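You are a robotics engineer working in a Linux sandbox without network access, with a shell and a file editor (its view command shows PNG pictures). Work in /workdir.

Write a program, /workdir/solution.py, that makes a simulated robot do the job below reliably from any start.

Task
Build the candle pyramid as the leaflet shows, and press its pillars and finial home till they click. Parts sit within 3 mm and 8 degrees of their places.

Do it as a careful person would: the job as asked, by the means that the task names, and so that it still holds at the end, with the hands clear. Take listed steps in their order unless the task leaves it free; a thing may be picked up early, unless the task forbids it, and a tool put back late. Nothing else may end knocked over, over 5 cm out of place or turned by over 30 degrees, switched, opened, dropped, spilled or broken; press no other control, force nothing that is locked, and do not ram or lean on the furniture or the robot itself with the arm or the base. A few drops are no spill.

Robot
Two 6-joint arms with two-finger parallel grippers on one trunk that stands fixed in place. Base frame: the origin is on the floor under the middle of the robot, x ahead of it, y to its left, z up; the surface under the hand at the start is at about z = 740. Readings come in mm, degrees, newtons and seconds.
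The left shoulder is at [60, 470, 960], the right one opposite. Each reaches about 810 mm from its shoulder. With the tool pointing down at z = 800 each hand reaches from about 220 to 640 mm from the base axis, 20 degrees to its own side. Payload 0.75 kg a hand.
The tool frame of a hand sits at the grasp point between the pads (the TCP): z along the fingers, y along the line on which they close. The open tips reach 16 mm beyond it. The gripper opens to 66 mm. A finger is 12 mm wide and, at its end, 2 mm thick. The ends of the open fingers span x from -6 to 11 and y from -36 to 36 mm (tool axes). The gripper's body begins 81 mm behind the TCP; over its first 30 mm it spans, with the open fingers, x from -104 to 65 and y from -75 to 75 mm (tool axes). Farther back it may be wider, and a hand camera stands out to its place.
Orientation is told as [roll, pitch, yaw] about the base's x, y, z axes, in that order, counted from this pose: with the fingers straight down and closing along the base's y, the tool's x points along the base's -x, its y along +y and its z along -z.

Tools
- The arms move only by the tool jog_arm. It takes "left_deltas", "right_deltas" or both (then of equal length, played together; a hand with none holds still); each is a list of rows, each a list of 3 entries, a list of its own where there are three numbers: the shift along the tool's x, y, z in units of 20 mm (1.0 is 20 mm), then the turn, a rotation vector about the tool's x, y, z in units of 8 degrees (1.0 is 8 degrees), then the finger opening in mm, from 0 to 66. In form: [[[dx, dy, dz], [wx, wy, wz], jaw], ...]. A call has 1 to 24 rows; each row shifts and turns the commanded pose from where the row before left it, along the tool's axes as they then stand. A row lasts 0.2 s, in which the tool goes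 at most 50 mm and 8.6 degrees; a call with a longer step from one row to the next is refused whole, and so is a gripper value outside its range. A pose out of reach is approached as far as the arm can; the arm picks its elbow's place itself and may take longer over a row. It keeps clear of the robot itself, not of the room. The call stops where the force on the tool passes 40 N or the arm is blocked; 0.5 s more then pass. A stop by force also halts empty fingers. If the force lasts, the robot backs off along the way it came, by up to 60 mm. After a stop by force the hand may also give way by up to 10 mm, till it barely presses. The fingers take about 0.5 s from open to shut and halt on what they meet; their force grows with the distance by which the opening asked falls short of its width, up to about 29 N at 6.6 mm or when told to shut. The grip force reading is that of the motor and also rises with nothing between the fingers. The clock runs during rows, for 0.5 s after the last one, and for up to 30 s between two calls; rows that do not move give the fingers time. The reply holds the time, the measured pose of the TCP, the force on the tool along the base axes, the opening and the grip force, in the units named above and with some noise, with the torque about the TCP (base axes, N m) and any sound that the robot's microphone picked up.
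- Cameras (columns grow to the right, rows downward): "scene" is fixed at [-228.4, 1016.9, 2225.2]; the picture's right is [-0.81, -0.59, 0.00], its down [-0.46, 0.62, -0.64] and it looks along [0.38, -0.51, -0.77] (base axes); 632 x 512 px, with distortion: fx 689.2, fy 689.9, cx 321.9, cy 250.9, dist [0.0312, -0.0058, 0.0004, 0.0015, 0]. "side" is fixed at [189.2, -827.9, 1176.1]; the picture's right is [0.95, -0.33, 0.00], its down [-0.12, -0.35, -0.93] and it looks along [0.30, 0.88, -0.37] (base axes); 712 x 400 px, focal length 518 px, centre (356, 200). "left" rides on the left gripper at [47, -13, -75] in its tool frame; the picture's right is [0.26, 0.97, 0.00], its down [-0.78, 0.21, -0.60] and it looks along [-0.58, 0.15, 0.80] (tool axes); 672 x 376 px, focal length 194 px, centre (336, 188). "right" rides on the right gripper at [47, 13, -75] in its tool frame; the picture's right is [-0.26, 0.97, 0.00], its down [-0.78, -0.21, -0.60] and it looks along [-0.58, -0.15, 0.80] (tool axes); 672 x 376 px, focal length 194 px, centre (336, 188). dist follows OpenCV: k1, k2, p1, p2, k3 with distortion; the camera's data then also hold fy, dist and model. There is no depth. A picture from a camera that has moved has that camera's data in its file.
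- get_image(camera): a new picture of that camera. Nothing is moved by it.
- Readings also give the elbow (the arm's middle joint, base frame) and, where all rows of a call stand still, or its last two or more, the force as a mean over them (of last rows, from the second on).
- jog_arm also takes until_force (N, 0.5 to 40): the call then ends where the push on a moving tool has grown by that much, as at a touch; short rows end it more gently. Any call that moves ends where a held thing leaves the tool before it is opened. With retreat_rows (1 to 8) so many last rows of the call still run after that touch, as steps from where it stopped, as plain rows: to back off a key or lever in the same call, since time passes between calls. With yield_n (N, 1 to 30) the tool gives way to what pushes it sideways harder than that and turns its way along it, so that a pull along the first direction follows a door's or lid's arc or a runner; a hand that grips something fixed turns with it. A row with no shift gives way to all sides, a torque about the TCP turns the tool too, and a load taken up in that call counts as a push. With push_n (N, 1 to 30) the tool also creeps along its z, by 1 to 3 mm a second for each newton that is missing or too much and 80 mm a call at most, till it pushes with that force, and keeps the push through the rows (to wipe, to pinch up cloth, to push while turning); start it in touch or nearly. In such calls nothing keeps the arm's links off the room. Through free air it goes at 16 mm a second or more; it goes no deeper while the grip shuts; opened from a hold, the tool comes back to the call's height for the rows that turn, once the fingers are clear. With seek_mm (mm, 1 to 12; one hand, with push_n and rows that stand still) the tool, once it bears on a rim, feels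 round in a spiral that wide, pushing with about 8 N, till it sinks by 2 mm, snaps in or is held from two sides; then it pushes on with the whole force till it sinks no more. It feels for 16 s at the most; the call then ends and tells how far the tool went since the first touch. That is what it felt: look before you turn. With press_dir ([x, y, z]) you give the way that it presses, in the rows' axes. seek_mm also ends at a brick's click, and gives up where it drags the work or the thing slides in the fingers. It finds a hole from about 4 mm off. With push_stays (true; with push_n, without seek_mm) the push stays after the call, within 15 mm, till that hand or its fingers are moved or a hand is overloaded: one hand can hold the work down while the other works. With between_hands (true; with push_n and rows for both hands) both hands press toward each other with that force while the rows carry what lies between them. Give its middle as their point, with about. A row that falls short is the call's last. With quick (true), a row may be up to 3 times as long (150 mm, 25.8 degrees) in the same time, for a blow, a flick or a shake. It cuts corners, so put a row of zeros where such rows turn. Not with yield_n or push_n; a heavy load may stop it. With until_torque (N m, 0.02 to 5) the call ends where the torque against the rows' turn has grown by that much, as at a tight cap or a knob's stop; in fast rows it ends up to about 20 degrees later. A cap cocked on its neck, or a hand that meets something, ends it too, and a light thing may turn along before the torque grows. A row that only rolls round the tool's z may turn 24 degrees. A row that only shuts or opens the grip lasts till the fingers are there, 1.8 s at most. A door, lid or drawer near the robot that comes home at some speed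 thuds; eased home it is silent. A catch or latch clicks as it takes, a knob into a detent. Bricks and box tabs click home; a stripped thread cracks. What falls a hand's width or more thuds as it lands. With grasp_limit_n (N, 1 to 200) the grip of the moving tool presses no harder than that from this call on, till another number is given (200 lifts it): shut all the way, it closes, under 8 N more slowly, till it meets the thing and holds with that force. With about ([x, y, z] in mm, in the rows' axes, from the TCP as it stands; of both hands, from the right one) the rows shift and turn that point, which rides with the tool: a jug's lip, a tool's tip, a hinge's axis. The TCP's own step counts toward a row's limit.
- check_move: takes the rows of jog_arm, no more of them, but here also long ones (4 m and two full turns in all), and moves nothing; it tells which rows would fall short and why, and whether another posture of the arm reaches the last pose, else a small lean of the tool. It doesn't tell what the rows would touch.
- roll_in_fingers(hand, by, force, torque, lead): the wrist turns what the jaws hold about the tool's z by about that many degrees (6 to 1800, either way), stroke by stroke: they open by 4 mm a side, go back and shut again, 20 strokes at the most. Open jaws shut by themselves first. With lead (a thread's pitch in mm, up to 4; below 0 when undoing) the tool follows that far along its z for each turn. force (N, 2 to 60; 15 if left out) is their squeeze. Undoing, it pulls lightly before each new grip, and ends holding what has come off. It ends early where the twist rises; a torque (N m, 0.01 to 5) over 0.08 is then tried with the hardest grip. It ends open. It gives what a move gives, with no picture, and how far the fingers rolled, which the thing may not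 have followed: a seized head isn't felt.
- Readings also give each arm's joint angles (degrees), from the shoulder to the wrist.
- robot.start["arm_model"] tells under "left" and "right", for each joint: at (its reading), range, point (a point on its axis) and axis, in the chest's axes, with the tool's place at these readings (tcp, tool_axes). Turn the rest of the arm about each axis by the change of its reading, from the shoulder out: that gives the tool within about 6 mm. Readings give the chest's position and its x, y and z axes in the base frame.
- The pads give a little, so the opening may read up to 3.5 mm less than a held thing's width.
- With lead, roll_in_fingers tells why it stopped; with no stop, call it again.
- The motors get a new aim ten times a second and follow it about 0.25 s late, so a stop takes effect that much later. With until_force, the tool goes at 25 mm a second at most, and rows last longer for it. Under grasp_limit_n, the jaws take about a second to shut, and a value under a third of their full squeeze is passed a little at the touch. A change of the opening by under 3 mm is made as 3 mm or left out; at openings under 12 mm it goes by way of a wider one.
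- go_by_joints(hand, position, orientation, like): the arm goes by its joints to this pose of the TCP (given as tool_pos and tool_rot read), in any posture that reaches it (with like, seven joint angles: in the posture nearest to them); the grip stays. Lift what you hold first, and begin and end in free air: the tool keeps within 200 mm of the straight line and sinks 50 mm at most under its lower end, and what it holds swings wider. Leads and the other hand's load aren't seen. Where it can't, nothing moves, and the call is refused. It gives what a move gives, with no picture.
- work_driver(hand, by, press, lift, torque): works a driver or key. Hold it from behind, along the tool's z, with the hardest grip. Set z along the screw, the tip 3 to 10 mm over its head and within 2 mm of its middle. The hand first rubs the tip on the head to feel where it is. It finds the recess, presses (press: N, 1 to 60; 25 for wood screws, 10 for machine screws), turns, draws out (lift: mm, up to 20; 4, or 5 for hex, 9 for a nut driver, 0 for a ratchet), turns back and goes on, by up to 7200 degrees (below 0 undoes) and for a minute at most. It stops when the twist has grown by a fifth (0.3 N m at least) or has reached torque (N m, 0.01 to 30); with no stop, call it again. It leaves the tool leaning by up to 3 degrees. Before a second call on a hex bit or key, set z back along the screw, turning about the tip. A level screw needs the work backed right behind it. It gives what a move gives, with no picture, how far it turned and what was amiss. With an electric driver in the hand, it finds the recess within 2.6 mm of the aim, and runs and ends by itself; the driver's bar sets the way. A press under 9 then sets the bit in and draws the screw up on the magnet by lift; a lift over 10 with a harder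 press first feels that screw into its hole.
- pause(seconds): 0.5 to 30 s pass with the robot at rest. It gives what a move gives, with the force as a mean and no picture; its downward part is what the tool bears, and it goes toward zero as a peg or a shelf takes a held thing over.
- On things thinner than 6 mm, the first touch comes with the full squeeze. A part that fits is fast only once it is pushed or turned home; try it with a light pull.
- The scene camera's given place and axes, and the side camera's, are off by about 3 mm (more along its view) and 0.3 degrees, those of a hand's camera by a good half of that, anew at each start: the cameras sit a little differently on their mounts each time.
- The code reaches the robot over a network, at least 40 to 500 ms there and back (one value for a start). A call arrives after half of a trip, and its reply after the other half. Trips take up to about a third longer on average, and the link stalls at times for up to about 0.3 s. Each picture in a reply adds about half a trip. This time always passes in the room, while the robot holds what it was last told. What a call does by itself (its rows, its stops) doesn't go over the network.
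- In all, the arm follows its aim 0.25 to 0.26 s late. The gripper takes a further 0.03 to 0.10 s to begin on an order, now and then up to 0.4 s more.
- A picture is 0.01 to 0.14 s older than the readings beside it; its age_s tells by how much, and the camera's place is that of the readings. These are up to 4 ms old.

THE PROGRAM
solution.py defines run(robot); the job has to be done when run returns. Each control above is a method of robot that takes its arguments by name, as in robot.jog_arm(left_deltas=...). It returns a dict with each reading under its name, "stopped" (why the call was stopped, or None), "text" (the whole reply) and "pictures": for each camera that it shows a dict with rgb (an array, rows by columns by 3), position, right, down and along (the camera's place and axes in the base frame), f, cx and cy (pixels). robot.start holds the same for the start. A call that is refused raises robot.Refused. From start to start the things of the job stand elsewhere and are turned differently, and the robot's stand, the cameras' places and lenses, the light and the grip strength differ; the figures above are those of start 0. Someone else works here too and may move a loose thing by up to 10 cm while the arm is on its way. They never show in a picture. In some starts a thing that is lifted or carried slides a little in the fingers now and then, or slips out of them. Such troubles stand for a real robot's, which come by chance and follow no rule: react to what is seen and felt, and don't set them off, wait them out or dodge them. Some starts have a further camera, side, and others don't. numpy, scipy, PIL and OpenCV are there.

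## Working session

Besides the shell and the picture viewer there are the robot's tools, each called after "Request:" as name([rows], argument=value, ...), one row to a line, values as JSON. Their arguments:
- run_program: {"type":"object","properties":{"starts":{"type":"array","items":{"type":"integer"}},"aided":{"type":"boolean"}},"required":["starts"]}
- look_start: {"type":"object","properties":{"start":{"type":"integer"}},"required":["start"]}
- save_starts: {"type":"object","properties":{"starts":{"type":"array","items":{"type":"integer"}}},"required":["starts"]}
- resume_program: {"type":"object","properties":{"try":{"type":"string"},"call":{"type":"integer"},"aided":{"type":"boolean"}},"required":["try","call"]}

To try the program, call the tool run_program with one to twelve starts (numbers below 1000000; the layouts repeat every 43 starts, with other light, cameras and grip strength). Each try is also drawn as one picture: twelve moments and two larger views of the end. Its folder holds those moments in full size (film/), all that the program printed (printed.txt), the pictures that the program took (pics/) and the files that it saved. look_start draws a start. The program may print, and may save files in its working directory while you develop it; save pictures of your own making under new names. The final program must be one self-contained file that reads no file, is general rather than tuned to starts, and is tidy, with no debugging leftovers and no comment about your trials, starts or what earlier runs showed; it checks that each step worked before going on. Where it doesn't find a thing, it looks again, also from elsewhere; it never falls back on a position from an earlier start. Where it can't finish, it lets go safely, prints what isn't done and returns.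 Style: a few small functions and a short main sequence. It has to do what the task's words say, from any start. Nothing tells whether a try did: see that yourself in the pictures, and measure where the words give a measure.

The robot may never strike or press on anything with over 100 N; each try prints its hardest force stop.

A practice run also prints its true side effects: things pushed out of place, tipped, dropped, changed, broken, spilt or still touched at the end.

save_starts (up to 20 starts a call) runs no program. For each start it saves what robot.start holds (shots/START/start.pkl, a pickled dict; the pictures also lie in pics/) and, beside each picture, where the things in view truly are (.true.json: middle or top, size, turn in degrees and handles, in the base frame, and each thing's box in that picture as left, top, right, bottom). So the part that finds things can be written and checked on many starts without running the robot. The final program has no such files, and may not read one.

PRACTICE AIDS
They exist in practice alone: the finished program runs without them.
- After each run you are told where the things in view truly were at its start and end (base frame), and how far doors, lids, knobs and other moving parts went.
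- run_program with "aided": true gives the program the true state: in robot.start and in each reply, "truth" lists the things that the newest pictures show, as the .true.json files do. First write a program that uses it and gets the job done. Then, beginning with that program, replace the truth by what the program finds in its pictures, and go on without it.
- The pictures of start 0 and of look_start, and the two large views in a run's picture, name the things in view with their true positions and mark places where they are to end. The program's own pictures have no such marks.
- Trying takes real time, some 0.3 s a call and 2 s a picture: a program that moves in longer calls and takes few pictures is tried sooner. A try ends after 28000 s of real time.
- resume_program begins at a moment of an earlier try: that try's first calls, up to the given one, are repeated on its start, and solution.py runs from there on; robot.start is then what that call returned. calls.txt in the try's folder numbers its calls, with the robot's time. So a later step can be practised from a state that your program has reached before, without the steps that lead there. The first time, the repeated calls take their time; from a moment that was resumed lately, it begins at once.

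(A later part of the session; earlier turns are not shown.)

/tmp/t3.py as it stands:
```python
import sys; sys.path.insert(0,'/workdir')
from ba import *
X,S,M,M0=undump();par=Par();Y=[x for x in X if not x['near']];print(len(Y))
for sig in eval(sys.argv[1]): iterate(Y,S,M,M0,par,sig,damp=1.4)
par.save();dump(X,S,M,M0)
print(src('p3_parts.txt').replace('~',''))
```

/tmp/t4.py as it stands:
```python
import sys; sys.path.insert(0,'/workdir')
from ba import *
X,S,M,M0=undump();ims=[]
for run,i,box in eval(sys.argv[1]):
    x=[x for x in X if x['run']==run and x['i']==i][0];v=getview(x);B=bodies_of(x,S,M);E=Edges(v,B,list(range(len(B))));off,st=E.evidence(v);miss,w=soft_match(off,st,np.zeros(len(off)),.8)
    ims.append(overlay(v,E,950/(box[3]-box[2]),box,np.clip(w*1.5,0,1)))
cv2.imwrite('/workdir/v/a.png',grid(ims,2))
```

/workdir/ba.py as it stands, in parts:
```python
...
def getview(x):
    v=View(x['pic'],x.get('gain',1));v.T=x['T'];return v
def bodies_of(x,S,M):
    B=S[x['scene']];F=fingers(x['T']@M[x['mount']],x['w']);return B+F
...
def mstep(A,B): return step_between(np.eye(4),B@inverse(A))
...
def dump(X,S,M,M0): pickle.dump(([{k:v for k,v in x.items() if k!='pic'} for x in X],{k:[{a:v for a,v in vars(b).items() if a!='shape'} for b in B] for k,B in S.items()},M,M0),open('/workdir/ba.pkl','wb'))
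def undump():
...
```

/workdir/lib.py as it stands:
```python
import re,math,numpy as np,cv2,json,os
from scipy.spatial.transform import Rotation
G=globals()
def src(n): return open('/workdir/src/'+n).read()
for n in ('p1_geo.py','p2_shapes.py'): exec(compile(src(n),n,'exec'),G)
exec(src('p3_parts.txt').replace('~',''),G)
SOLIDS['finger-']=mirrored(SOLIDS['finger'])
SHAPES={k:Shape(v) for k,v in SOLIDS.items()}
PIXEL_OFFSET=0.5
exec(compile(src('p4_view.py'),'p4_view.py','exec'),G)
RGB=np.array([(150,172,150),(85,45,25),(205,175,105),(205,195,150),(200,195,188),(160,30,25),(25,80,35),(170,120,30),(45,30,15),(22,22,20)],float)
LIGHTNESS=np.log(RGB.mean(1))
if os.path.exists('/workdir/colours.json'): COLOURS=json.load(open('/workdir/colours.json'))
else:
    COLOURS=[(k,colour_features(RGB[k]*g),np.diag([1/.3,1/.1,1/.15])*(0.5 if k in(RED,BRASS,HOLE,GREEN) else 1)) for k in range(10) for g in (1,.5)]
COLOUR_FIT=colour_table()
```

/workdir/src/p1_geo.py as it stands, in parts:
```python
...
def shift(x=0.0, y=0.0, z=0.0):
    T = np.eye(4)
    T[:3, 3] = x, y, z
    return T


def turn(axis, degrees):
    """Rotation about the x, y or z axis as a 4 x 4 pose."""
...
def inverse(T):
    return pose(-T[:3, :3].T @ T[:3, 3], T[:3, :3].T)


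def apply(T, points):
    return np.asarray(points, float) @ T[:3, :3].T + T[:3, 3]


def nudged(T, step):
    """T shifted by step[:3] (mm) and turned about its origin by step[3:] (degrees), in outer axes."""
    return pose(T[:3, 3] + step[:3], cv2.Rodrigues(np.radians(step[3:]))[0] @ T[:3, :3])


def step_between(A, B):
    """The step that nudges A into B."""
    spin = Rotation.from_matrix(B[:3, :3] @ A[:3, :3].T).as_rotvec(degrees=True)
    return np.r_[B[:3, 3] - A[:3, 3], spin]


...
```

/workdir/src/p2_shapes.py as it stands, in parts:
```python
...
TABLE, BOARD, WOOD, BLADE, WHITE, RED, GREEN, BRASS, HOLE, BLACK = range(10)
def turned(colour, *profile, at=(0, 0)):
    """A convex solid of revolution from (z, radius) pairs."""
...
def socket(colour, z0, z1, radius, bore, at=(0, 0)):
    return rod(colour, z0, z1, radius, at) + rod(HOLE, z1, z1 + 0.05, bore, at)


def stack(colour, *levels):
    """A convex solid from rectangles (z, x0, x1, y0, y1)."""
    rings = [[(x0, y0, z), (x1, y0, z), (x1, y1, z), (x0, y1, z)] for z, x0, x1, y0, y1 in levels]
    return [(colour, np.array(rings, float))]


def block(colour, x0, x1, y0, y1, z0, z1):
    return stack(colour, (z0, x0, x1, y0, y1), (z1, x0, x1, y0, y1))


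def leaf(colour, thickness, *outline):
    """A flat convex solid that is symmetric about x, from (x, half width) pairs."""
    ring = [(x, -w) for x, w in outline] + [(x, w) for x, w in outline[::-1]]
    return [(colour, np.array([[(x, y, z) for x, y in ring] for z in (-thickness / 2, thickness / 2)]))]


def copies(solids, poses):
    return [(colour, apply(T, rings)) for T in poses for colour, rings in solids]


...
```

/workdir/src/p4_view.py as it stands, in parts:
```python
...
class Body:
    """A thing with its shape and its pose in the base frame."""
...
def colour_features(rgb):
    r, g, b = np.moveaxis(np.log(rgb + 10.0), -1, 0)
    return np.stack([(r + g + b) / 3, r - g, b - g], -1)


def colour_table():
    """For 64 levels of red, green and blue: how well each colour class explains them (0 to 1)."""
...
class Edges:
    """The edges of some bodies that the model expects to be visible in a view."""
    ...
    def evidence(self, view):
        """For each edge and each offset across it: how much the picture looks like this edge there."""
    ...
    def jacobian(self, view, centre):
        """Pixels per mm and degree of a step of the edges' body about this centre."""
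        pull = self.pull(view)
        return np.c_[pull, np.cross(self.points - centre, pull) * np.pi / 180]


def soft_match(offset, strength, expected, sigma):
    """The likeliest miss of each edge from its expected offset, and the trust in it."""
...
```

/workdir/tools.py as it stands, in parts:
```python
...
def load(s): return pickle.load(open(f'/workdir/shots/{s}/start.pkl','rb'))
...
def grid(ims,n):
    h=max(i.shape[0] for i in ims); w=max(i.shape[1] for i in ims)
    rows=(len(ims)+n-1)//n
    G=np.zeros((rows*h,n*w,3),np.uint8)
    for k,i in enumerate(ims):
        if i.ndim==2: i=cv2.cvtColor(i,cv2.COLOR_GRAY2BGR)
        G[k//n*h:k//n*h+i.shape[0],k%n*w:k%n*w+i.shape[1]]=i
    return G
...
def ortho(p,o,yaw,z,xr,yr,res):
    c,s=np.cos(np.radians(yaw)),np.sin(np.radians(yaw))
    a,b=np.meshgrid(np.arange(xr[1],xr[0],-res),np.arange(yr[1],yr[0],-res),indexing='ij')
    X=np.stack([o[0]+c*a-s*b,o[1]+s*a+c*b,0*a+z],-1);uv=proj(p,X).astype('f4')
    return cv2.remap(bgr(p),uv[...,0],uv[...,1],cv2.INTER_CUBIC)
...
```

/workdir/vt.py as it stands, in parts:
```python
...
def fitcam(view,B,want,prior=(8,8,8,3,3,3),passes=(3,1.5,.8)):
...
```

```bash
cd /workdir; cat > traincol.py <<'E'
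from vt import *
D=pickle.load(open('/workdir/coldata.pkl','rb'));REF=np.array([175,185,162.]);gain={}
for m in set(d[0] for d in D):
    t=np.concatenate([d[1][d[2]==TABLE] for d in D if d[0]==m])
    if len(t)<50: gain[m]=np.ones(3);continue
    b=t.sum(1);gain[m]=REF/np.median(t[(b>np.percentile(b,60))&(b<np.percentile(b,90))],0)
pickle.dump(gain,open('/workdir/gain.pkl','wb'))
rgb=np.concatenate([np.minimum(d[1]*gain[d[0]],255) for d in D]);c=np.concatenate([d[2] for d in D]);edge=np.concatenate([d[3] for d in D]);F=colour_features(rgb);rng=np.random.default_rng(0);out=[]
for k,name in enumerate('TABLE BOARD WOOD BLADE WHITE RED GREEN BRASS HOLE BLACK'.split()):
    f=F[c==k];f=f[rng.permutation(len(f))[:30000]];K=3 if k in(WOOD,BOARD,TABLE,RED) else 2
    q=np.quantile(f[:,0],np.linspace(.08,.7,K));mu=np.array([np.median(f[np.abs(f[:,0]-a)<.08],0) for a in q]);C=np.array([np.diag([.06,.01,.02])]*K);pi=np.ones(K)/K
    for it in range(25):
        m2=np.array([np.einsum('ni,ij,nj->n',f-mu[j],np.linalg.inv(C[j]),f-mu[j]) for j in range(K)]).T
        p=pi*np.linalg.det(C)**-.5*(1+m2/6)**-4.5;r=p/(p.sum(1,keepdims=True)+.15);u=9/(6+m2);w=r*u
        mu=(w.T@f)/w.sum(0)[:,None];pi=r.sum(0)/r.sum()*.5+.5/K
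        C=np.array([((f-mu[j])*w[:,j:j+1]).T@(f-mu[j])/r[:,j].sum()+np.diag([.01,.0003,.0005]) for j in range(K)])
    for j in range(K):
        g=np.exp(mu[j,0]-(mu[j,1]+mu[j,2])/3);print(name,(c==k).sum(),np.round(pi[j],2),np.round(np.array([g*np.exp(mu[j,1]),g,g*np.exp(mu[j,2])])-10),np.round(np.sqrt(np.diag(C[j])),2))
        out.append((k,np.round(mu[j],2).tolist(),np.round(np.linalg.cholesky(np.linalg.inv(C[j])),1).tolist()))
json.dump(out,open('/workdir/colours.json','w'))
import lib;lib.COLOURS=out;T=colour_table();l=np.minimum(rgb,255).astype(int)//4;code=(l[:,0]*64+l[:,1])*64+l[:,2]
print(np.round([T[code[c==k]].mean(0) for k in range(10)],2))
E
python traincol.py
```

```text
TABLE 64291 0.23 [87. 93. 71.] [0.34 0.04 0.05]
TABLE 64291 0.38 [164. 174. 151.] [0.15 0.02 0.03]
TABLE 64291 0.39 [165. 175. 151.] [0.15 0.02 0.03]
BOARD 144168 0.29 [32. 16.  6.] [0.38 0.12 0.15]
BOARD 144168 0.33 [70. 40. 22.] [0.34 0.05 0.07]
BOARD 144168 0.39 [106.  62.  34.] [0.19 0.06 0.07]
WOOD 70982 0.25 [85. 59. 28.] [0.32 0.15 0.19]
WOOD 70982 0.31 [143. 102.  43.] [0.3  0.09 0.13]
WOOD 70982 0.44 [209. 190. 119.] [0.14 0.04 0.1 ]
BLADE 14048 0.43 [162. 134.  74.] [0.22 0.05 0.08]
BLADE 14048 0.57 [211. 199. 148.] [0.13 0.02 0.06]
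WHITE 11735 0.45 [134. 116.  89.] [0.36 0.07 0.08]
WHITE 11735 0.55 [209. 206. 196.] [0.12 0.03 0.04]
RED 25819 0.32 [70. 11.  5.] [0.33 0.24 0.11]
RED 25819 0.3 [77. 37. 12.] [0.29 0.2  0.16]
RED 25819 0.38 [169.  41.  29.] [0.36 0.34 0.07]
GREEN 1590 0.46 [32. 51. 20.] [0.34 0.12 0.1 ]
GREEN 1590 0.54 [29. 65. 23.] [0.24 0.1  0.06]
BRASS 14104 0.47 [135.  86.  13.] [0.27 0.11 0.33]
BRASS 14104 0.53 [160. 116.  30.] [0.26 0.09 0.33]
HOLE 7782 0.53 [60. 28.  2.] [0.42 0.14 0.54]
HOLE 7782 0.47 [87. 60. 22.] [0.48 0.13 0.33]
BLACK 195686 0.55 [20. 17. 12.] [0.28 0.05 0.06]
BLACK 195686 0.45 [31. 27. 21.] [0.62 0.05 0.05]
[[0.97 0.   0.02 0.02 0.04 0.01 0.   0.   0.01 0.02]
 [0.01 0.89 0.11 0.03 0.04 0.13 0.   0.02 0.15 0.03]
 [0.02 0.06 0.86 0.39 0.03 0.08 0.   0.11 0.12 0.02]
 [0.01 0.01 0.38 0.95 0.05 0.01 0.   0.05 0.05 0.01]
 [0.06 0.04 0.08 0.07 0.97 0.01 0.   0.02 0.05 0.05]
 [0.   0.09 0.12 0.03 0.01 0.9  0.   0.03 0.09 0.  ]
 [0.01 0.   0.01 0.   0.   0.01 0.99 0.   0.01 0.  ]
 [0.   0.02 0.17 0.07 0.01 0.06 0.   0.83 0.25 0.  ]
 [0.   0.23 0.18 0.07 0.07 0.21 0.   0.25 0.7  0.04]
 [0.08 0.11 0.05 0.02 0.06 0.02 0.02 0.01 0.06 0.9 ]]
```

```bash
cd /workdir; cat > src/p3_parts.txt <<'E'
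CUPS = [(x * 50, y * 60) for x in (1, -1) for y in (1, -1)]
PILLAR_SOCKETS = [(x * 66, 0) for x in (1, -1)]
FIGURE_SOCKETS = [turn("z", 60 + 120 * k) @ shift(31) for k in range(3)]
SLOTS = [turn("z", 60 * k) @ shift(18~) for k in range(6)]
CANDLE_STANDS = [(0, y) for y in (93, 31, -31, -93)]
PILLAR_STANDS = [(80.1~, 93~), (80.1~, -2~)]
SPINDLE_STAND = (80.1~, -97~)
FIGURE_STANDS = [(-66~, -42~), (-156~, -42~), (-111~, -102~)]
VANE_STANDS = [shift(-180.2~ + 48 * k, 147.8~, 16.5~) @ turn("z", -90) for k in range(6)]
FINIAL_STAND = (-30~, -60.8~)
DISC = 15.5~
PLATE = 22~

SOLIDS = {
    "base": rod(WOOD, 0, DISC, 96~) + rod(HOLE, 5~, 10~, 98)
    + socket(BRASS, DISC, 30.5~, 10.6~, 4.2~)
    + copies(socket(WOOD, DISC, 30~, 10.5~, 4~), [shift(*at) for at in PILLAR_SOCKETS])
    + copies(rod(BRASS, DISC, 18~, 14.9~) + socket(BRASS, DISC, 31~, 9.4~, 7.2~), [shift(*at) for at in CUPS]),
    "turntable": rod(BRASS, 0, 18, 3) + rod(WHITE, 18, PLATE, 44) + socket(WOOD, PLATE, 42~, 7.6~, 3~)
    + copies(socket(WOOD, PLATE, 30.5~, 7.7~, 3.9~), FIGURE_SOCKETS),
    "fir": rod(WOOD, 0, 9, 3.5) + rod(WOOD, 9, 18, 5.5) + turned(GREEN, (17.5~, 11.9~), (32, 5~))
    + turned(GREEN, (31~, 10~), (44, 4.5~)) + turned(GREEN, (43~, 7.5~), (57, 0.5)),
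    "toadstool": rod(WOOD, 0, 9, 3.5) + rod(WHITE, 9~, 31, 7.8~)
    + turned(RED, (30.4~, 12.4~), (34, 12.2~), (40, 10~), (43, 6.5~), (45, 2)),
    "snowman": rod(WOOD, 0, 9, 3.5) + turned(WHITE, (9~, 6.9~), (13, 9.9~), (19, 11.2~), (25, 10.5~), (30, 6))
    + turned(WHITE, (29, 5.5), (32, 7.4~), (37, 8.2~), (42.5, 6.7~)) + rod(BLACK, 42, 43.5~, 9~) + rod(BLACK, 43, 52~, 5.4~),
    "candle": turned(RED, (0, 6.9), (61~, 6.9), (68.4~, 1.5)),
    "pillar": rod(WOOD, 0, 14, 4) + rod(WOOD, 14, 24~, 7.8~) + rod(RED, 17~, 20~, 8.2)
    + turned(WOOD, (24, 6~), (45, 7.5~), (82, 5.7~))
    + turned(WOOD, (82, 5.7), (90.5~, 7.7~), (113.7~, 7.8~)) + rod(RED, 106~, 109.6~, 8.2)
    + rod(WOOD, 113, 125.3~, 3.9~),
    "spindle": rod(BRASS, 0, 110, 2.6~) + rod(RED, 107.7~, 120, 7.2~) + rod(RED, 119.5~, 121.4~, 13.8~)
    + turned(BRASS, (121, 3.7~), (135, 3.7~), (137, 2)),
    "yoke": block(RED, -60, 60, -8~, 8~, 0.8~, 9.5~)
    + copies(socket(WOOD, 0, 10, 12~, 4.2~), [shift(*at) for at in PILLAR_SOCKETS]) + socket(WOOD, 0, 10, 12~, 3.2~),
    "hub": rod(WOOD, 0, 19.7~, 26.9~) + rod(WOOD, 19, 28, 2.9~) + copies(block(HOLE, -5~, 5~, -2.5~, 2.5~, 19, 19.8), SLOTS),
    "vane": block(WOOD, -4~, 4~, -2~, 2~, -13~, 0) + block(WOOD, -4~, 25~, -2.5~, 2.5~, 0, 18.2~)
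    + copies(leaf(BLADE, 1.5, (21.9~, 6.3~), (80.3~, 20.5~), (85~, 18.1~), (91.1~, 4.4~)), [shift(0, 0, 9.7~) @ turn("x", 39~)]),
    "finial": rod(HOLE, -0.05, 0, 3~) + rod(RED, 0, 10~, 7.5~) + rod(RED, 9, 30, 5.5~) + turned(RED, (28~, 5.5), (31~, 7.5~), (35~, 7.5~), (45~, 0.7)),
    "right board": block(BOARD, -182.5~, 111.5~, -131~, 127.2~, -8, 0)
    + copies(socket(BOARD, 0, 11.1~, 12~, 7.5~), [shift(*at) for at in CANDLE_STANDS])
    + copies(socket(BOARD, 0, 13.5~, 9~, 4.5), [shift(*at) for at in PILLAR_STANDS])
    + copies(socket(BOARD, 0, 7~, 9~, 4.5~), [shift(*at) for at in FIGURE_STANDS])
    + rod(BOARD, 0, 22.9~, 8.2~, SPINDLE_STAND) + socket(BOARD, 0, 15~, 9~, 4.5, (-126~, 68~)),
    "left board": block(BOARD, -207.8~, 86.6~, -90.2~, 168.6~, -8, 0) + socket(BOARD, 0, 9.3~, 12.6~, 8.1~, FINIAL_STAND)
    + copies(block(BOARD, -8.4~, 9.6~, -6.8~, 6.6~, -16.5, -1.5~), VANE_STANDS),
    "finger": stack(BLACK, (-37, -19.7~, 19.1~, 4.9~, 27.7~), (15.8~, -0.3~, 9.2~, -0.5~, 1.5~))
    + stack(BLACK, (-75, -23.6~, 24~, 8~, 24~), (-56, -23~, 21~, 7~, 24.6~), (-37, -19.7~, 19.1, 5, 24))
    + copies(rod(BLACK, 4.5~, 24.5~, 9.1~), [shift(18.9~, 0, -49~) @ turn("x", -90)]),
}
E
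cat > /tmp/t6.py <<'E'
import sys; sys.path.insert(0,'/workdir')
from ba import *
X,S,M,M0=undump();gain=pickle.load(open('/workdir/gain.pkl','rb'))
for x in X:x['gain']=gain.get(x['mount'],1)
for B in S.values():
    for b in B:
        if b.kind=='vane' and not hasattr(b,'fixed'): b.T=b.T@shift(0,0,-2.2);b.T0=b.T0@shift(0,0,-2.2);b.fixed=1
dump(X,S,M,M0)
x=[x for x in X if x['run']=='007_start43' and x['i']==11][0];ims=[]
for i,c in ((11,(500,180)),(7,(660,500)),(9,(640,220)),(10,(640,220))):
    x=[x for x in X if x['run']=='007_start43' and x['i']==i][0];T=x['T'];p=dict(x['pic'],position=T[:3,3],right=T[:3,0],down=T[:3,1],along=T[:3,2])
    im=ortho(p,c,0,748,(-80,80),(-80,80),.34)
    for a in range(-80,81,20):
        k=int((80-a)/.34);cv2.line(im,(0,k),(8,k),(255,0,0));cv2.putText(im,str(c[0]+a),(10,k+4),0,.4,(255,0,0));cv2.line(im,(k,0),(k,8),(255,0,0));cv2.putText(im,str(c[1]+a),(k-10,20),0,.4,(255,0,0))
    ims.append(im)
cv2.imwrite('/workdir/v/a.png',grid(ims,4))
E
python /tmp/t6.py
```

```text
(no output)
```

View /workdir/v/a.png

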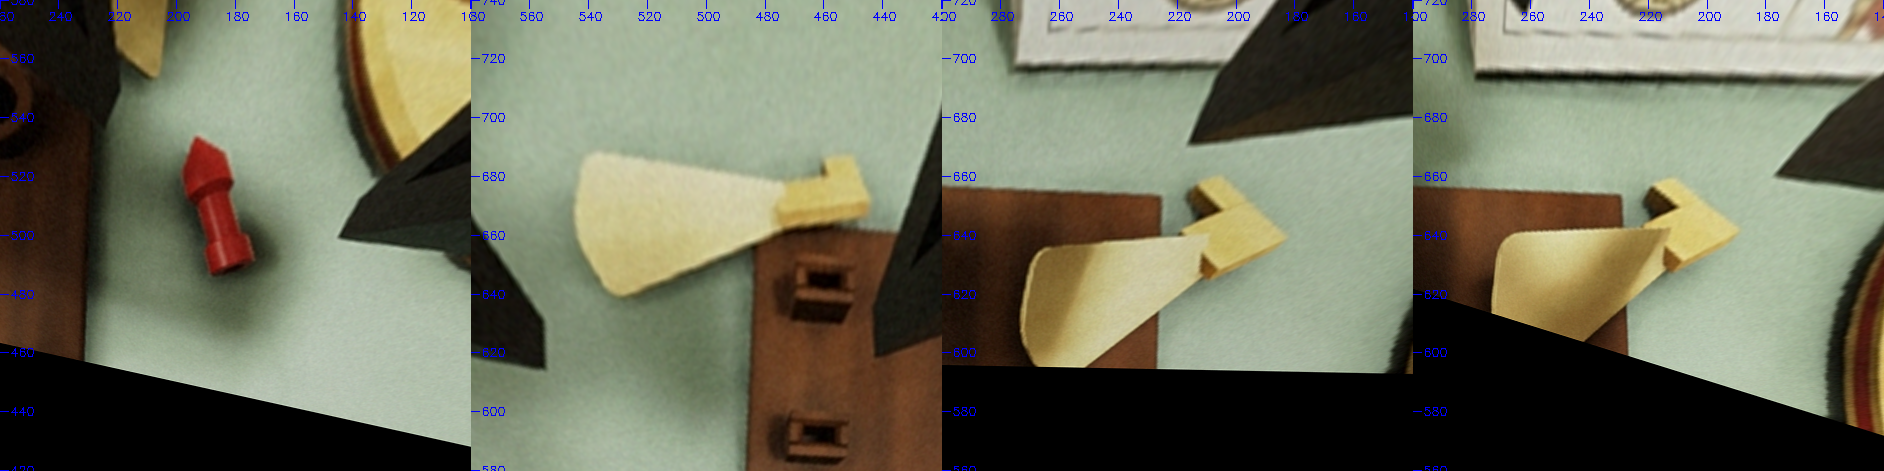

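```bash
cd /workdir; cat >> vt.py <<'E'
def fitbody(views,occ,b,prior=(8,8,4,15,15,15),passes=(5,3,1.5,.8)):
    T0=b.T.copy();W=np.diag(5/np.array(prior,float)**2)
    for s0 in passes:
        c=apply(b.T,b.shape.middle);Es=[Edges(v,[b]+o,[0]) for v,o in zip(views,occ)]
        Z=[(*E.evidence(v),E.jacobian(v,c)) for E,v in zip(Es,views) if len(E.uv)]
        if not Z:return 0,0
        off,st,J=(np.concatenate(z) for z in zip(*Z));d=np.zeros(6)
        for sg in np.geomspace(s0,max(s0/2.5,.6),5):
            miss,w=soft_match(off,st,J@d,sg);H=(J*w[:,None]).T@J;d+=np.linalg.solve(H+W,(J*w[:,None]).T@miss-W@d)
        b.T=nudged(b.T@shift(*b.shape.middle),d)@shift(*-b.shape.middle)
    return w.mean(),len(w)
E
cat > /tmp/t7.py <<'E'
import sys; sys.path.insert(0,'/workdir')
from ba import *
X,S,M,M0=undump();B=S[0]
def go(kind,Ts,sel):
    xs=[x for x in X if (x['run'],x['i']) in sel];vs=[getview(x) for x in xs];occ=[bodies_of(x,S,M) for x in xs];res=[]
    for T in Ts:
        b=Body(kind,T);res.append((fitbody(vs,occ,b),b))
    print([np.round(r[0][0],2) for r in res]);b=max(res,key=lambda r:r[0][0])[1];print(np.round(b.T,2));b.T0=b.T.copy();b.sig=(3,3,3,5,5,5);b.fixed=1;B.append(b)
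go('finial',[shift(489,182,747.5)@turn('z',14)@turn('y',90)],[('007_start43',11),('006_start43',30),('006_start43',28),('006_start43',22)])
go('vane',[shift(674,452,z)@turn('z',97)@turn('x',a) for a in(-30,-50,-70,-90) for z in(746,752)],[('007_start43',k) for k in(7,8,0)])
go('vane',[shift(648,200,z)@turn('z',115)@turn('y',-8)@turn('x',a) for a in(-30,-50,-70,-90) for z in(746,752)],[('007_start43',k) for k in(9,10,11)]+[('006_start43',20)])
dump(X,S,M,M0)
E
export OMP_NUM_THREADS=1 OPENBLAS_NUM_THREADS=1; python /tmp/t7.py;  time python /tmp/t3.py "(2,1.5,1.2,1,1,.8,.8,.7,.7)"; python /tmp/t4.py "[('006_start43',17,(140,376,220,640)),('007_start43',10,(170,376,130,550)),('007_start86',0,(170,376,160,520)),('007_start43',11,(170,376,200,530))]"
```

```text
[np.float64(0.31)]
[[ 3.0000e-02 -2.8000e-01  9.6000e-01  4.9001e+02]
 [ 4.0000e-02  9.6000e-01  2.8000e-01  1.8131e+02]
 [-1.0000e+00  3.0000e-02  4.0000e-02  7.4695e+02]
 [ 0.0000e+00  0.0000e+00  0.0000e+00  1.0000e+00]]
[np.float64(0.61), np.float64(0.61), np.float64(0.6), np.float64(0.61), np.float64(0.61), np.float64(0.6), np.float64(0.59), np.float64(0.61)]
[[-8.0000e-02 -4.6000e-01 -8.9000e-01  6.7705e+02]
 [ 9.9000e-01 -1.0000e-01 -4.0000e-02  4.5378e+02]
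 [-7.0000e-02 -8.8000e-01  4.6000e-01  7.4997e+02]
 [ 0.0000e+00  0.0000e+00  0.0000e+00  1.0000e+00]]
[np.float64(0.13), np.float64(0.1), np.float64(0.31), np.float64(0.24), np.float64(0.33), np.float64(0.33), np.float64(0.33), np.float64(0.34)]
[[-4.6000e-01 -2.5000e-01 -8.5000e-01  6.4970e+02]
 [ 8.7000e-01  8.0000e-02 -4.9000e-01  2.0042e+02]
 [ 1.9000e-01 -9.6000e-01  1.8000e-01  7.4681e+02]
 [ 0.0000e+00  0.0000e+00  0.0000e+00  1.0000e+00]]
221
sig 2 inl 0.493 rms 0.686 dpar 2.24
sig 1.5 inl 0.486 rms 0.556 dpar 1.34
sig 1.2 inl 0.476 rms 0.509 dpar 1.23
sig 1 inl 0.465 rms 0.476 dpar 1.60
sig 1 inl 0.464 rms 0.470 dpar 1.45
sig 0.8 inl 0.452 rms 0.439 dpar 1.26
sig 0.8 inl 0.456 rms 0.431 dpar 0.48
sig 0.7 inl 0.448 rms 0.409 dpar 0.40
sig 0.7 inl 0.447 rms 0.405 dpar 0.29
CUPS = [(x * 50, y * 60) for x in (1, -1) for y in (1, -1)]
PILLAR_SOCKETS = [(x * 66, 0) for x in (1, -1)]
FIGURE_SOCKETS = [turn("z", 60 + 120 * k) @ shift(31) for k in range(3)]
SLOTS = [turn("z", 60 * k) @ shift(17.6) for k in range(6)]
CANDLE_STANDS = [(0, y) for y in (93, 31, -31, -93)]
PILLAR_STANDS = [(79.8, 92.9), (80, -2.3)]
SPINDLE_STAND = (79.9, -96.9)
FIGURE_STANDS = [(-65, -41.9), (-155.1, -41.8), (-110.1, -101.9)]
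VANE_STANDS = [shift(-180.3 + 48 * k, 147.8, 17.2) @ turn("z", -90) for k in range(6)]
FINIAL_STAND = (-30.1, -60.8)
DISC = 16.8
PLATE = 22.1

SOLIDS = {
    "base": rod(WOOD, 0, DISC, 94.2) + rod(HOLE, 6, 11.8, 98)
    + socket(BRASS, DISC, 29.7, 10.7, 4.2)
    + copies(socket(WOOD, DISC, 29.6, 10.7, 4), [shift(*at) for at in PILLAR_SOCKETS])
    + copies(rod(BRASS, DISC, 17, 16) + socket(BRASS, DISC, 30.6, 9.4, 7.2), [shift(*at) for at in CUPS]),
    "turntable": rod(BRASS, 0, 18, 3) + rod(WHITE, 18, PLATE, 44) + socket(WOOD, PLATE, 41.6, 7.6, 2.9)
    + copies(socket(WOOD, PLATE, 30.9, 7.7, 3.9), FIGURE_SOCKETS),
    "fir": rod(WOOD, 0, 9, 3.5) + rod(WOOD, 9, 18, 5.5) + turned(GREEN, (18.3, 12), (32, 5.9))
    + turned(GREEN, (31.9, 10), (44, 3.9)) + turned(GREEN, (44.2, 7.5), (57, 0.5)),
    "toadstool": rod(WOOD, 0, 9, 3.5) + rod(WHITE, 8.7, 31, 8)
    + turned(RED, (30.2, 12.4), (34, 12.5), (40, 10.3), (43, 7.7), (45, 2)),
    "snowman": rod(WOOD, 0, 9, 3.5) + turned(WHITE, (9.1, 7.3), (13, 10.8), (19, 11.2), (25, 11.1), (30, 6))
    + turned(WHITE, (29, 5.5), (32, 7.4), (37, 8.3), (42.5, 7.5)) + rod(BLACK, 42, 44.1, 8.7) + rod(BLACK, 43, 52.1, 5.4),
    "candle": turned(RED, (0, 6.9), (62.8, 6.9), (69.6, 1.5)),
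    "pillar": rod(WOOD, 0, 14, 4) + rod(WOOD, 14, 21.1, 8.3) + rod(RED, 23.9, 21, 8.2)
    + turned(WOOD, (24, 6.1), (45, 7.5), (82, 5.8))
    + turned(WOOD, (82, 5.7), (91.6, 7.5), (113.9, 8)) + rod(RED, 106.3, 109.8, 8.2)
    + rod(WOOD, 113, 125.4, 3.9),
    "spindle": rod(BRASS, 0, 110, 2.6) + rod(RED, 108, 120, 7.2) + rod(RED, 120.1, 121.7, 13.8)
    + turned(BRASS, (121, 2.9), (135, 4.1), (137, 2)),
    "yoke": block(RED, -60, 60, -8, 8, 0.9, 9.8)
    + copies(socket(WOOD, 0, 10, 11.9, 4.2), [shift(*at) for at in PILLAR_SOCKETS]) + socket(WOOD, 0, 10, 12.1, 3.1),
    "hub": rod(WOOD, 0, 18.9, 27.1) + rod(WOOD, 19, 28, 2.8) + copies(block(HOLE, -5.2, 4.8, -2.4, 2.4, 19, 19.8), SLOTS),
    "vane": block(WOOD, -4.3, 6, -3.1, 2, -13.7, 0) + block(WOOD, -3.8, 25, -2.6, 2.5, 0, 18.3)
    + copies(leaf(BLADE, 1.5, (21.7, 6.3), (80.2, 20.5), (84.7, 18.1), (91, 4.5)), [shift(0, 0, 10) @ turn("x", 39.3)]),
    "finial": rod(HOLE, -0.05, 0, 3.4) + rod(RED, 0, 8.7, 7) + rod(RED, 9, 30, 5.1) + turned(RED, (27.3, 5.5), (27, 7.7), (36.1, 7.3), (45.5, 0.7)),
    "right board": block(BOARD, -182.5, 111.3, -131.1, 127.1, -8, 0)
    + copies(socket(BOARD, 0, 11.3, 12.1, 8.1), [shift(*at) for at in CANDLE_STANDS])
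    + copies(socket(BOARD, 0, 12.9, 8.9, 4.5), [shift(*at) for at in PILLAR_STANDS])
    + copies(socket(BOARD, 0, 7.2, 9.1, 4.6), [shift(*at) for at in FIGURE_STANDS])
    + rod(BOARD, 0, 23, 8.1, SPINDLE_STAND) + socket(BOARD, 0, 15, 9.3, 4.5, (-125.7, 69.5)),
    "left board": block(BOARD, -207.9, 86.7, -90.2, 168.5, -8, 0) + socket(BOARD, 0, 9.4, 12.5, 8.1, FINIAL_STAND)
    + copies(block(BOARD, -8.4, 9.6, -6.9, 6.6, -16.5, -2.1), VANE_STANDS),
    "finger": stack(BLACK, (-37, -19.4, 19.2, 4.7, 26.3), (15.6, -0.3, 9.2, -0.6, 1.3))
    + stack(BLACK, (-75, -23.2, 24, 8.9, 24), (-56, -25.3, 21, 6.3, 24.6), (-37, -20.2, 19.1, 5, 24))
    + copies(rod(BLACK, 3.3, 24.8, 8.7), [shift(19.1, 0, -48.6) @ turn("x", -90)]),
}

real	2m56.873s
user	2m56.306s
sys	0m0.264s
```

View /workdir/v/a.png

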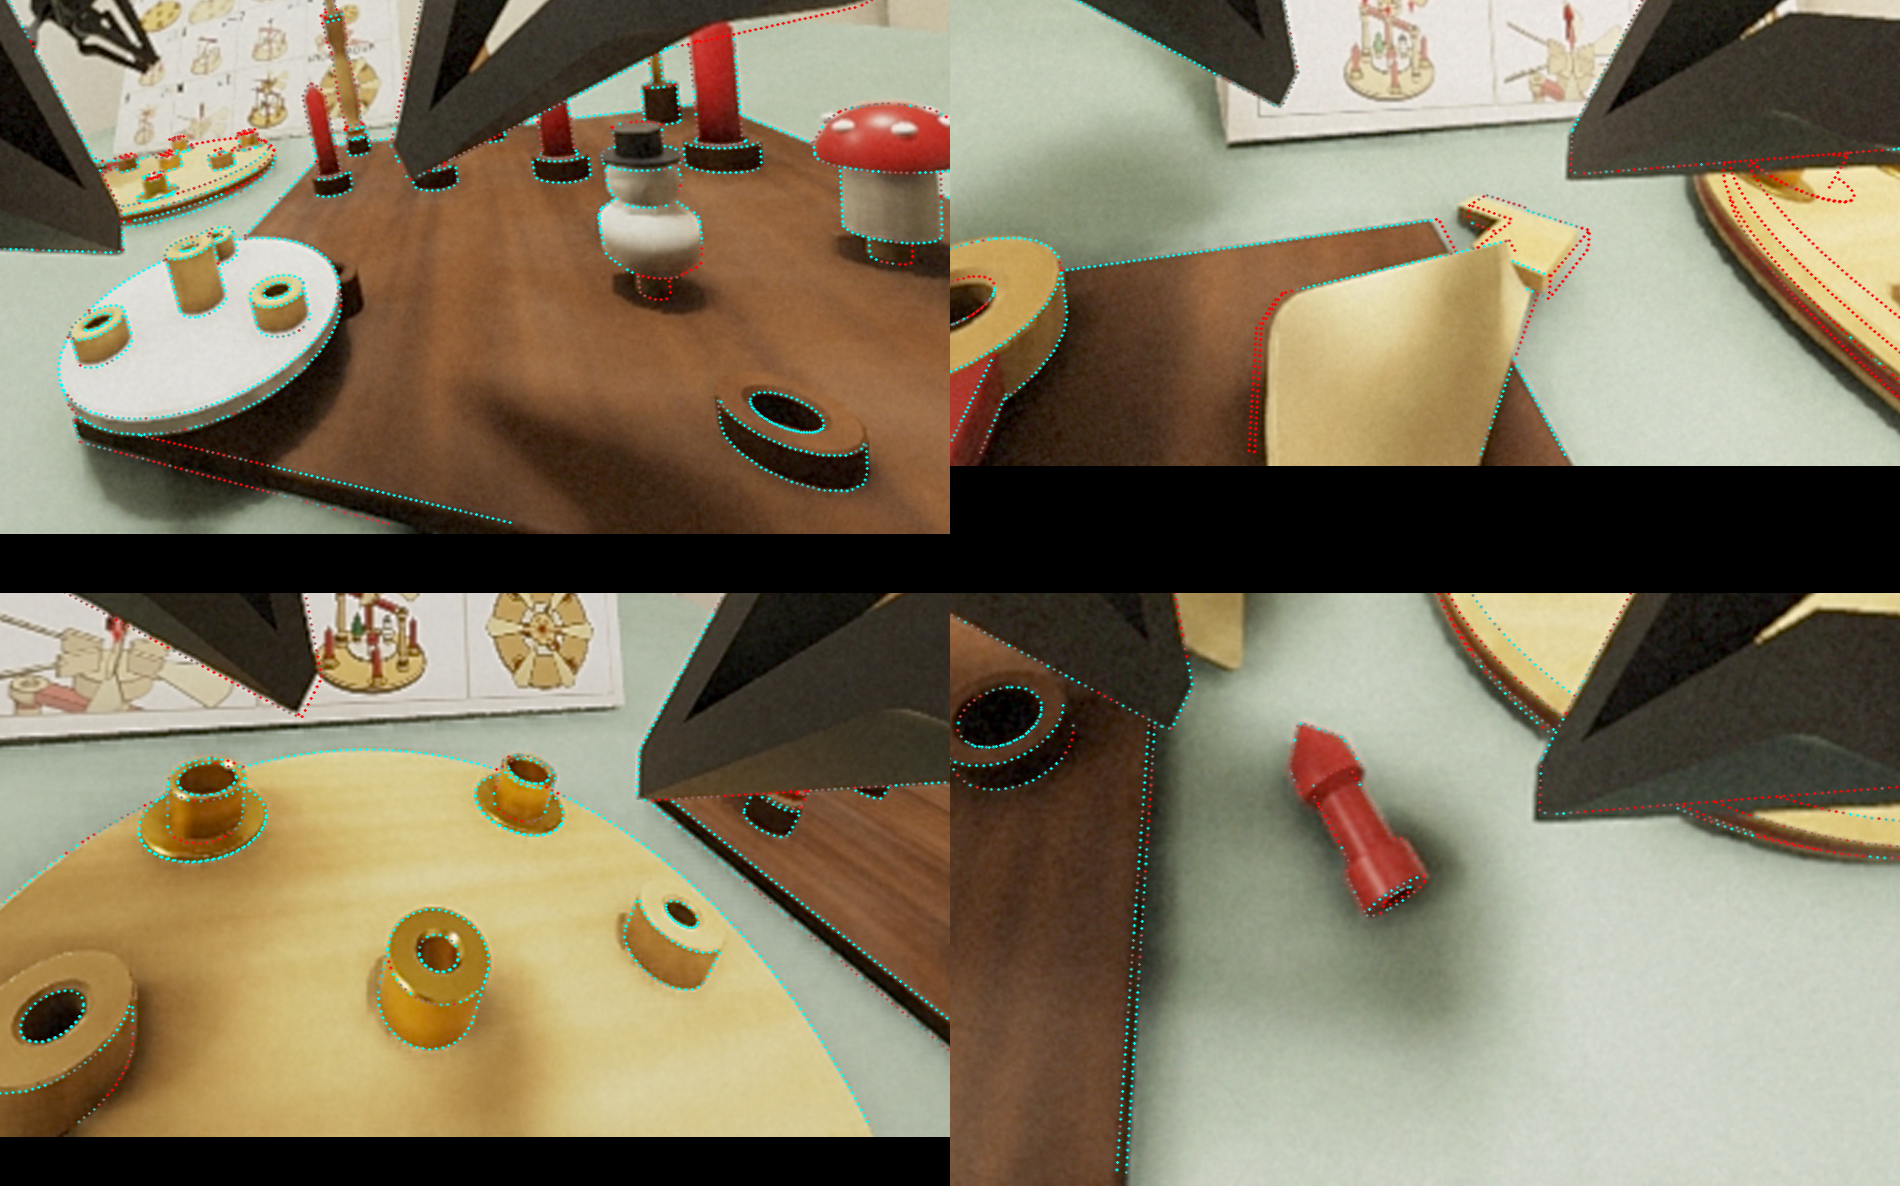

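```bash
cd /workdir; python - <<'E'
import re
s=open('/workdir/src/p3_parts.txt').read()
def line(key,new):
    global s
    s=re.sub(r'    "%s":.*?,\n(?=    "|\})'%key,lambda m:'    "%s": %s,\n'%(key,new),s,flags=re.S)
line('base','''rod(WOOD, 0, 6, 97) + rod(HOLE, 6~, 11.8~, 98) + turned(WOOD, (11, 97~), (DISC, 94~))
    + socket(BRASS, DISC, 29.7~, 10.7~, 4.2~)
    + copies(socket(WOOD, DISC, 29.6~, 10.7~, 4~), [shift(*at) for at in PILLAR_SOCKETS])
    + copies(rod(BRASS, DISC, DISC + 1, 15.5~) + socket(BRASS, DISC, 30.6~, 9.4~, 7.2~), [shift(*at) for at in CUPS])''')
line('pillar','''rod(WOOD, 0, 14, 4) + rod(WOOD, 13, 25~, 8) + rod(RED, 17, 20.5, 8.2)
    + turned(WOOD, (24, 6.1~), (45, 7.5~), (82, 5.8~))
    + turned(WOOD, (82, 5.7), (91.6~, 7.5~), (113.9~, 8~)) + rod(RED, 106.3~, 109.8~, 8.2)
    + rod(WOOD, 113, 125.4~, 3.9~)''')
line('finial','''rod(HOLE, -0.05, 0, 3.4) + rod(RED, 0, 9~, 7.3~) + rod(RED, 8, 30, 5.1~) + turned(RED, (27, 5.1), (29.5~, 7.4~), (35.5~, 7.4~), (45.5~, 0.7))''')
line('finger','''stack(BLACK, (-37, -19.4~, 19.2~, 4.7~, 27~), (-10, -9.4~, 14.5~, 2~, 15.5~), (15.6~, -0.3~, 9.2~, -0.6~, 1.3~))
    + stack(BLACK, (-75, -23, 24, 8, 24), (-56, -25, 21, 6.3, 24), (-37, -19.6, 19, 5, 24))
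    + copies(rod(BLACK, 4, 24.8~, 9~), [shift(19.1~, 0, -48.6~) @ turn("x", -90)])''')
s=s.replace('(121, 2.9~), (135, 4.1~)','(121, 3.7), (135, 3.7)').replace('block(WOOD, -4.3~, 6~, -3.1~, 2~, -13.7~, 0)','block(WOOD, -4, 5.5~, -2.2, 2.2, -13.7~, 0)')
open('/workdir/src/p3_parts.txt','w').write(s)
E
cat > /tmp/t8.py <<'E'
import sys; sys.path.insert(0,'/workdir')
from ba import *
X,S,M,M0=undump();last={}
for x in X:
    k=(x['run'],x['h'])
    if x['near'] and k in last: x['T']=last[k]['T']@inverse(last[k]['T0'])@x['T0']
    else: last[k]=x
    v=getview(x);B=bodies_of(x,S,M);r=fitcam(v,B,list(range(len(B)-2)),passes=(1.5,.8))
    if r is None: x['q']=0;continue
    x['T']=v.T;x['q']=r[1].mean();x['H']=r[3]
dump(X,S,M,M0)
for x in X:
    if x['run']=='008_start3' and x['h']=='right':
        T=x['T']@M[x['mount']];q=kin.ik(x['h'],x['tool'][:3,3],x['tool'][:3,:3],x['joints']);qt=kin.ik(x['h'],T[:3,3],T[:3,:3],q)
        print(x['i'],'%.2f'%x['q'],np.round(q),np.round(step_between(x['tool'],T),1),np.round(qt-q,2))
for k in M: print(k,np.round(mstep(M0[k],M[k]),2))
E
export OMP_NUM_THREADS=1 OPENBLAS_NUM_THREADS=1; python /tmp/t8.py
```

```text
1 0.54 [55. 30. 53. -0. 98. 55.] [-6.4  7.7  4.9  4.1 -0.6 -3.7] [ 0.4  -2.73  3.65  1.77 -4.72  4.19]
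3 0.49 [ 30.  17.  95.   3.  66. -34.] [-3.   5.4  5.2  3.5 -1.8 -4.4] [ 0.01 -2.42  2.83  2.07 -3.95  3.39]
5 0.49 [ 30.  17.  94.   3.  68. -36.] [-2.2  5.4  4.9  3.4 -1.9 -4.7] [-0.01 -2.32  2.68  1.97 -3.91  3.72]
7 0.49 [ 28.  17.  94.   4.  68. -38.] [-2.4  5.3  5.   3.3 -2.  -4.8] [ 0.01 -2.42  2.85  1.96 -4.05  3.78]
9 0.49 [ 27.  17.  94.   4.  66. -41.] [-2.2  5.   4.9  3.3 -1.9 -4.8] [-0.02 -2.36  2.84  1.97 -4.01  3.75]
11 0.47 [ 27.  17.  93.   3.  68. -40.] [-2.2  4.9  4.5  3.3 -2.  -4.6] [-0.11 -2.36  2.83  2.04 -3.97  3.57]
13 0.48 [ 31.  29.  73.   9.  59. -23.] [-2.1  2.6  9.1  4.1 -0.9 -4.5] [-0.11 -2.63  3.59  2.02 -4.43  3.5 ]
15 0.48 [ 31.  29.  73.   9.  59. -22.] [-2.1  2.2  8.9  4.  -0.8 -4.7] [-0.12 -2.58  3.47  1.9  -4.19  3.78]
17 0.48 [ 32.  29.  73.   7.  58. -21.] [-2.1  2.6  8.5  4.3 -0.9 -4.4] [-0.12 -2.58  3.63  2.04 -4.53  3.43]
19 0.48 [ 32.  29.  73.   7.  59. -20.] [-2.2  2.7  8.9  4.2 -0.9 -4.4] [-0.1  -2.62  3.56  1.96 -4.38  3.56]
21 0.47 [ 32.  27.  79.   7.  54. -21.] [-2.7  3.2  8.8  4.2 -1.  -4.5] [ 0.05 -2.56  3.48  1.86 -4.5   3.68]
23 0.50 [ 33.  17.  95.   3.  57. -12.] [-3.4  4.3  6.9  3.8 -1.3 -4.6] [ 0.07 -2.43  2.85  1.92 -3.88  3.78]
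25 0.51 [ 33.  18.  92.   3.  59. -12.] [-2.7  4.8  6.9  4.  -1.4 -4.6] [ 0.05 -2.38  2.82  1.93 -4.03  3.79]
27 0.50 [ 33.  19.  91.   3.  59. -11.] [-2.8  5.1  6.6  4.  -1.4 -4.5] [ 0.06 -2.33  2.86  1.99 -4.11  3.72]
29 0.51 [ 34.  20.  90.   3.  60. -12.] [-2.7  5.3  6.4  3.9 -1.4 -4.6] [ 0.1  -2.29  2.83  1.91 -4.1   3.81]
31 0.50 [ 34.  21.  87.   3.  63. -12.] [-2.8  4.9  6.6  3.9 -1.4 -4.5] [ 0.05 -2.43  3.02  1.91 -4.21  3.74]
33 0.50 [ 20.  -3. 125.   8.  36. -16.] [-2.3  0.9  8.   3.6 -2.  -5. ] [-0.02 -2.62  2.37  1.61 -3.24  4.06]
35 0.48 [ 17.  -5. 126.  11.  37. -21.] [-1.8  0.   7.8  3.5 -2.1 -5.1] [-0.11 -2.64  2.38  1.63 -3.3   3.97]
37 0.48 [ 15.  -5. 126.  11.  40. -24.] [-1.7  0.5  7.2  3.3 -2.2 -5.1] [-0.2  -2.63  2.41  1.89 -3.34  3.61]
39 0.48 [24. 16. 96.  2. 56. -3.] [-1.6  3.7  6.6  3.5 -1.9 -4.5] [-0.08 -2.23  2.52  1.73 -3.61  3.76]
41 0.48 [24. 17. 91.  1. 62. -3.] [-1.7  3.8  6.6  3.6 -1.8 -4.5] [-0.17 -2.28  2.59  1.96 -3.59  3.62]
43 0.49 [23. 18. 84.  1. 69. -5.] [-1.7  4.2  5.7  3.5 -2.  -4.3] [-0.14 -2.32  2.8   1.84 -3.82  3.7 ]
45 0.45 [ 12.   9. 106.   3.  65. -64.] [-1.2  2.1  4.   2.5 -2.6 -4.8] [-0.61 -2.38  2.55  2.14 -3.44  3.04]
47 0.44 [ 12.   7. 103.   4.  69. -65.] [-0.6  2.4  4.4  2.6 -2.6 -4.6] [-0.57 -2.32  2.37  2.08 -3.37  3.09]
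49 0.45 [ 14.   7. 100.   3.  72. -62.] [-1.   3.   4.4  2.7 -2.5 -4.6] [-0.51 -2.35  2.37  2.06 -3.32  3.24]
51 0.51 [ 32.  41.  54.   6.  76. -34.] [-1.7  3.9  6.6  3.9 -1.1 -4.6] [-0.23 -3.09  4.88  2.16 -5.24  3.54]
53 0.48 [ 32.  44.  53.   8.  75. -35.] [-1.6  4.1  6.9  3.7 -1.1 -4.6] [-0.17 -3.2   5.14  2.14 -5.43  3.3 ]
55 0.48 [ 31.  42.  60.  11.  68. -36.] [-1.2  3.3  7.4  3.7 -0.9 -4.8] [-0.21 -2.91  4.56  2.27 -5.09  3.22]
57 0.54 [ 34.  18.  95.   9.  57. -36.] [-2.6  3.7  7.5  3.6 -1.1 -4.9] [ 0.04 -2.46  2.88  2.   -3.96  3.7 ]
59 0.54 [ 35.  16.  97.   9.  56. -36.] [-2.3  4.2  7.4  3.7 -1.  -4.9] [ 0.09 -2.32  2.64  1.98 -3.87  3.75]
61 0.54 [ 35.  16.  99.  10.  53. -35.] [-2.1  4.1  7.1  3.7 -1.  -5. ] [ 0.15 -2.26  2.73  1.94 -4.1   3.78]
63 0.49 [ 22.  -1. 119.  16.  58. -77.] [-0.7  2.3  4.8  2.6 -1.6 -5.4] [-0.28 -2.42  2.38  2.17 -3.4   3.36]
65 0.49 [ 22.  -1. 118.  16.  59. -78.] [-0.7  2.7  5.2  2.7 -1.6 -5.3] [-0.22 -2.43  2.34  2.15 -3.4   3.41]
67 0.49 [ 24.  -2. 118.  15.  60. -76.] [-1.   2.9  5.   2.8 -1.6 -5.2] [-0.21 -2.44  2.32  2.12 -3.36  3.38]
69 0.53 [14. 18. 94.  2. 54. -2.] [-0.9  0.8  6.3  3.5 -2.7 -4.7] [-0.44 -2.44  3.19  1.88 -4.39  3.56]
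71 0.53 [14. 19. 93.  3. 52. -2.] [-1.5  1.9  6.   3.5 -2.5 -4.5] [-0.33 -2.36  3.19  2.09 -4.29  3.32]
73 0.55 [13. 19. 92.  3. 54. -5.] [-1.4  1.1  5.9  3.4 -2.5 -4.6] [-0.44 -2.43  3.29  2.13 -4.32  3.19]
75 0.53 [ 43.  22.  92.   6.  56. -28.] [-3.1  5.4  6.8  3.8 -0.9 -4.7] [ 0.25 -2.23  2.75  1.77 -4.17  3.85]
77 0.53 [ 44.  21.  92.   6.  58. -28.] [-3.5  6.   7.4  4.  -0.6 -4.8] [ 0.24 -2.23  2.64  2.03 -4.08  3.81]
79 0.54 [ 44.  21.  91.   6.  59. -27.] [-3.6  5.9  7.   3.9 -0.7 -4.8] [ 0.26 -2.27  2.75  1.95 -4.19  3.91]
81 0.44 [ -0.  22.  92.  38.  64. -97.] [ 0.9 -5.3  4.7  1.5 -0.4 -6. ] [-0.91 -2.17  3.13  2.34 -3.56  2.46]
83 0.43 [ -0.  24.  90.  40.  68. -99.] [ 1.  -6.4  4.1  1.2 -0.4 -6. ] [-1.   -2.26  3.35  2.16 -3.76  2.33]
85 0.43 [   1.   24.   94.   41.   64. -103.] [ 1.3 -6.4  4.2  1.  -0.2 -6.1] [-0.97 -2.13  3.1   2.23 -3.56  2.42]
87 0.53 [ 42.  10. 110. -26.  37.  50.] [-8.5  6.2  6.6  5.4 -0.7 -2.9] [ 0.64 -2.29  2.53  0.55 -3.4   5.29]
89 0.53 [ 42.  10. 112. -27.  35.  51.] [-8.7  6.6  6.6  5.7 -0.4 -3. ] [ 0.58 -2.27  2.42  1.06 -3.37  5.  ]
91 0.53 [ 42.  10. 111. -26.  36.  50.] [-8.7  6.8  6.   5.7 -0.4 -3. ] [ 0.59 -2.2   2.48  1.09 -3.54  4.99]
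93 0.45 [ 18.  21.  89.  19.  65. -75.] [ 0.4  0.5  6.3  2.5 -1.5 -5.2] [-0.45 -2.37  3.06  2.12 -3.97  2.92]
95 0.46 [ 17.  21.  92.  20.  62. -76.] [ 0.2  0.5  6.6  2.4 -1.4 -5.5] [-0.41 -2.42  3.06  2.14 -3.95  3.2 ]
97 0.46 [ 17.  21.  90.  19.  62. -78.] [-0.2 -0.8  4.8  2.4 -1.5 -5.4] [-0.45 -2.4   3.42  1.97 -4.32  3.12]
(0, 'left') [ 0.32 -0.82 -0.19  0.02  0.01  0.  ]
(0, 'right') [ 0.27 -0.09 -0.17 -0.    0.01  0.01]
(43, 'right') [-0.88 -3.52 -2.19  0.09 -0.02 -0.03]
(43, 'left') [-2.6   0.22 -0.32 -0.   -0.07  0.04]
(86, 'right') [-0.93 -1.81 -0.9   0.04 -0.03 -0.03]
(86, 'left') [-1.03  0.74 -0.23 -0.03 -0.04  0.05]
(215, 'right') [ 0.04 -0.06 -0.05  0.    0.   -0.  ]
(215, 'left') [-0.02  0.11  0.05 -0.   -0.    0.  ]
(172, 'right') [-0.15 -0.91 -0.23  0.02 -0.    0.01]
(129, 'left') [-0.25  0.97  0.45 -0.02 -0.01  0.  ]
(3, 'left') [-0.32 -0.24  0.92  0.   -0.02  0.  ]
(3, 'right') [ 1.73 -0.34  0.68  0.    0.07 -0.05]
(8, 'left') [ 0.6   1.64  1.53 -0.04  0.01 -0.  ]
(8, 'right') [-1.74  1.47 -0.48 -0.03 -0.07  0.05]
(13, 'left') [ 0.22 -0.38  0.24 -0.   -0.    0.03]
(13, 'right') [-0.76  0.2  -0.37  0.   -0.02  0.01]
(24, 'left') [-0.84  0.64  0.77 -0.02 -0.03  0.03]
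(24, 'right') [ 0.48  1.09 -0.53 -0.02  0.01  0.03]
(33, 'left') [ 0.15  1.25  0.26 -0.02  0.01 -0.02]
(33, 'right') [ 0.79 -0.69  0.38  0.01  0.03 -0.02]
```

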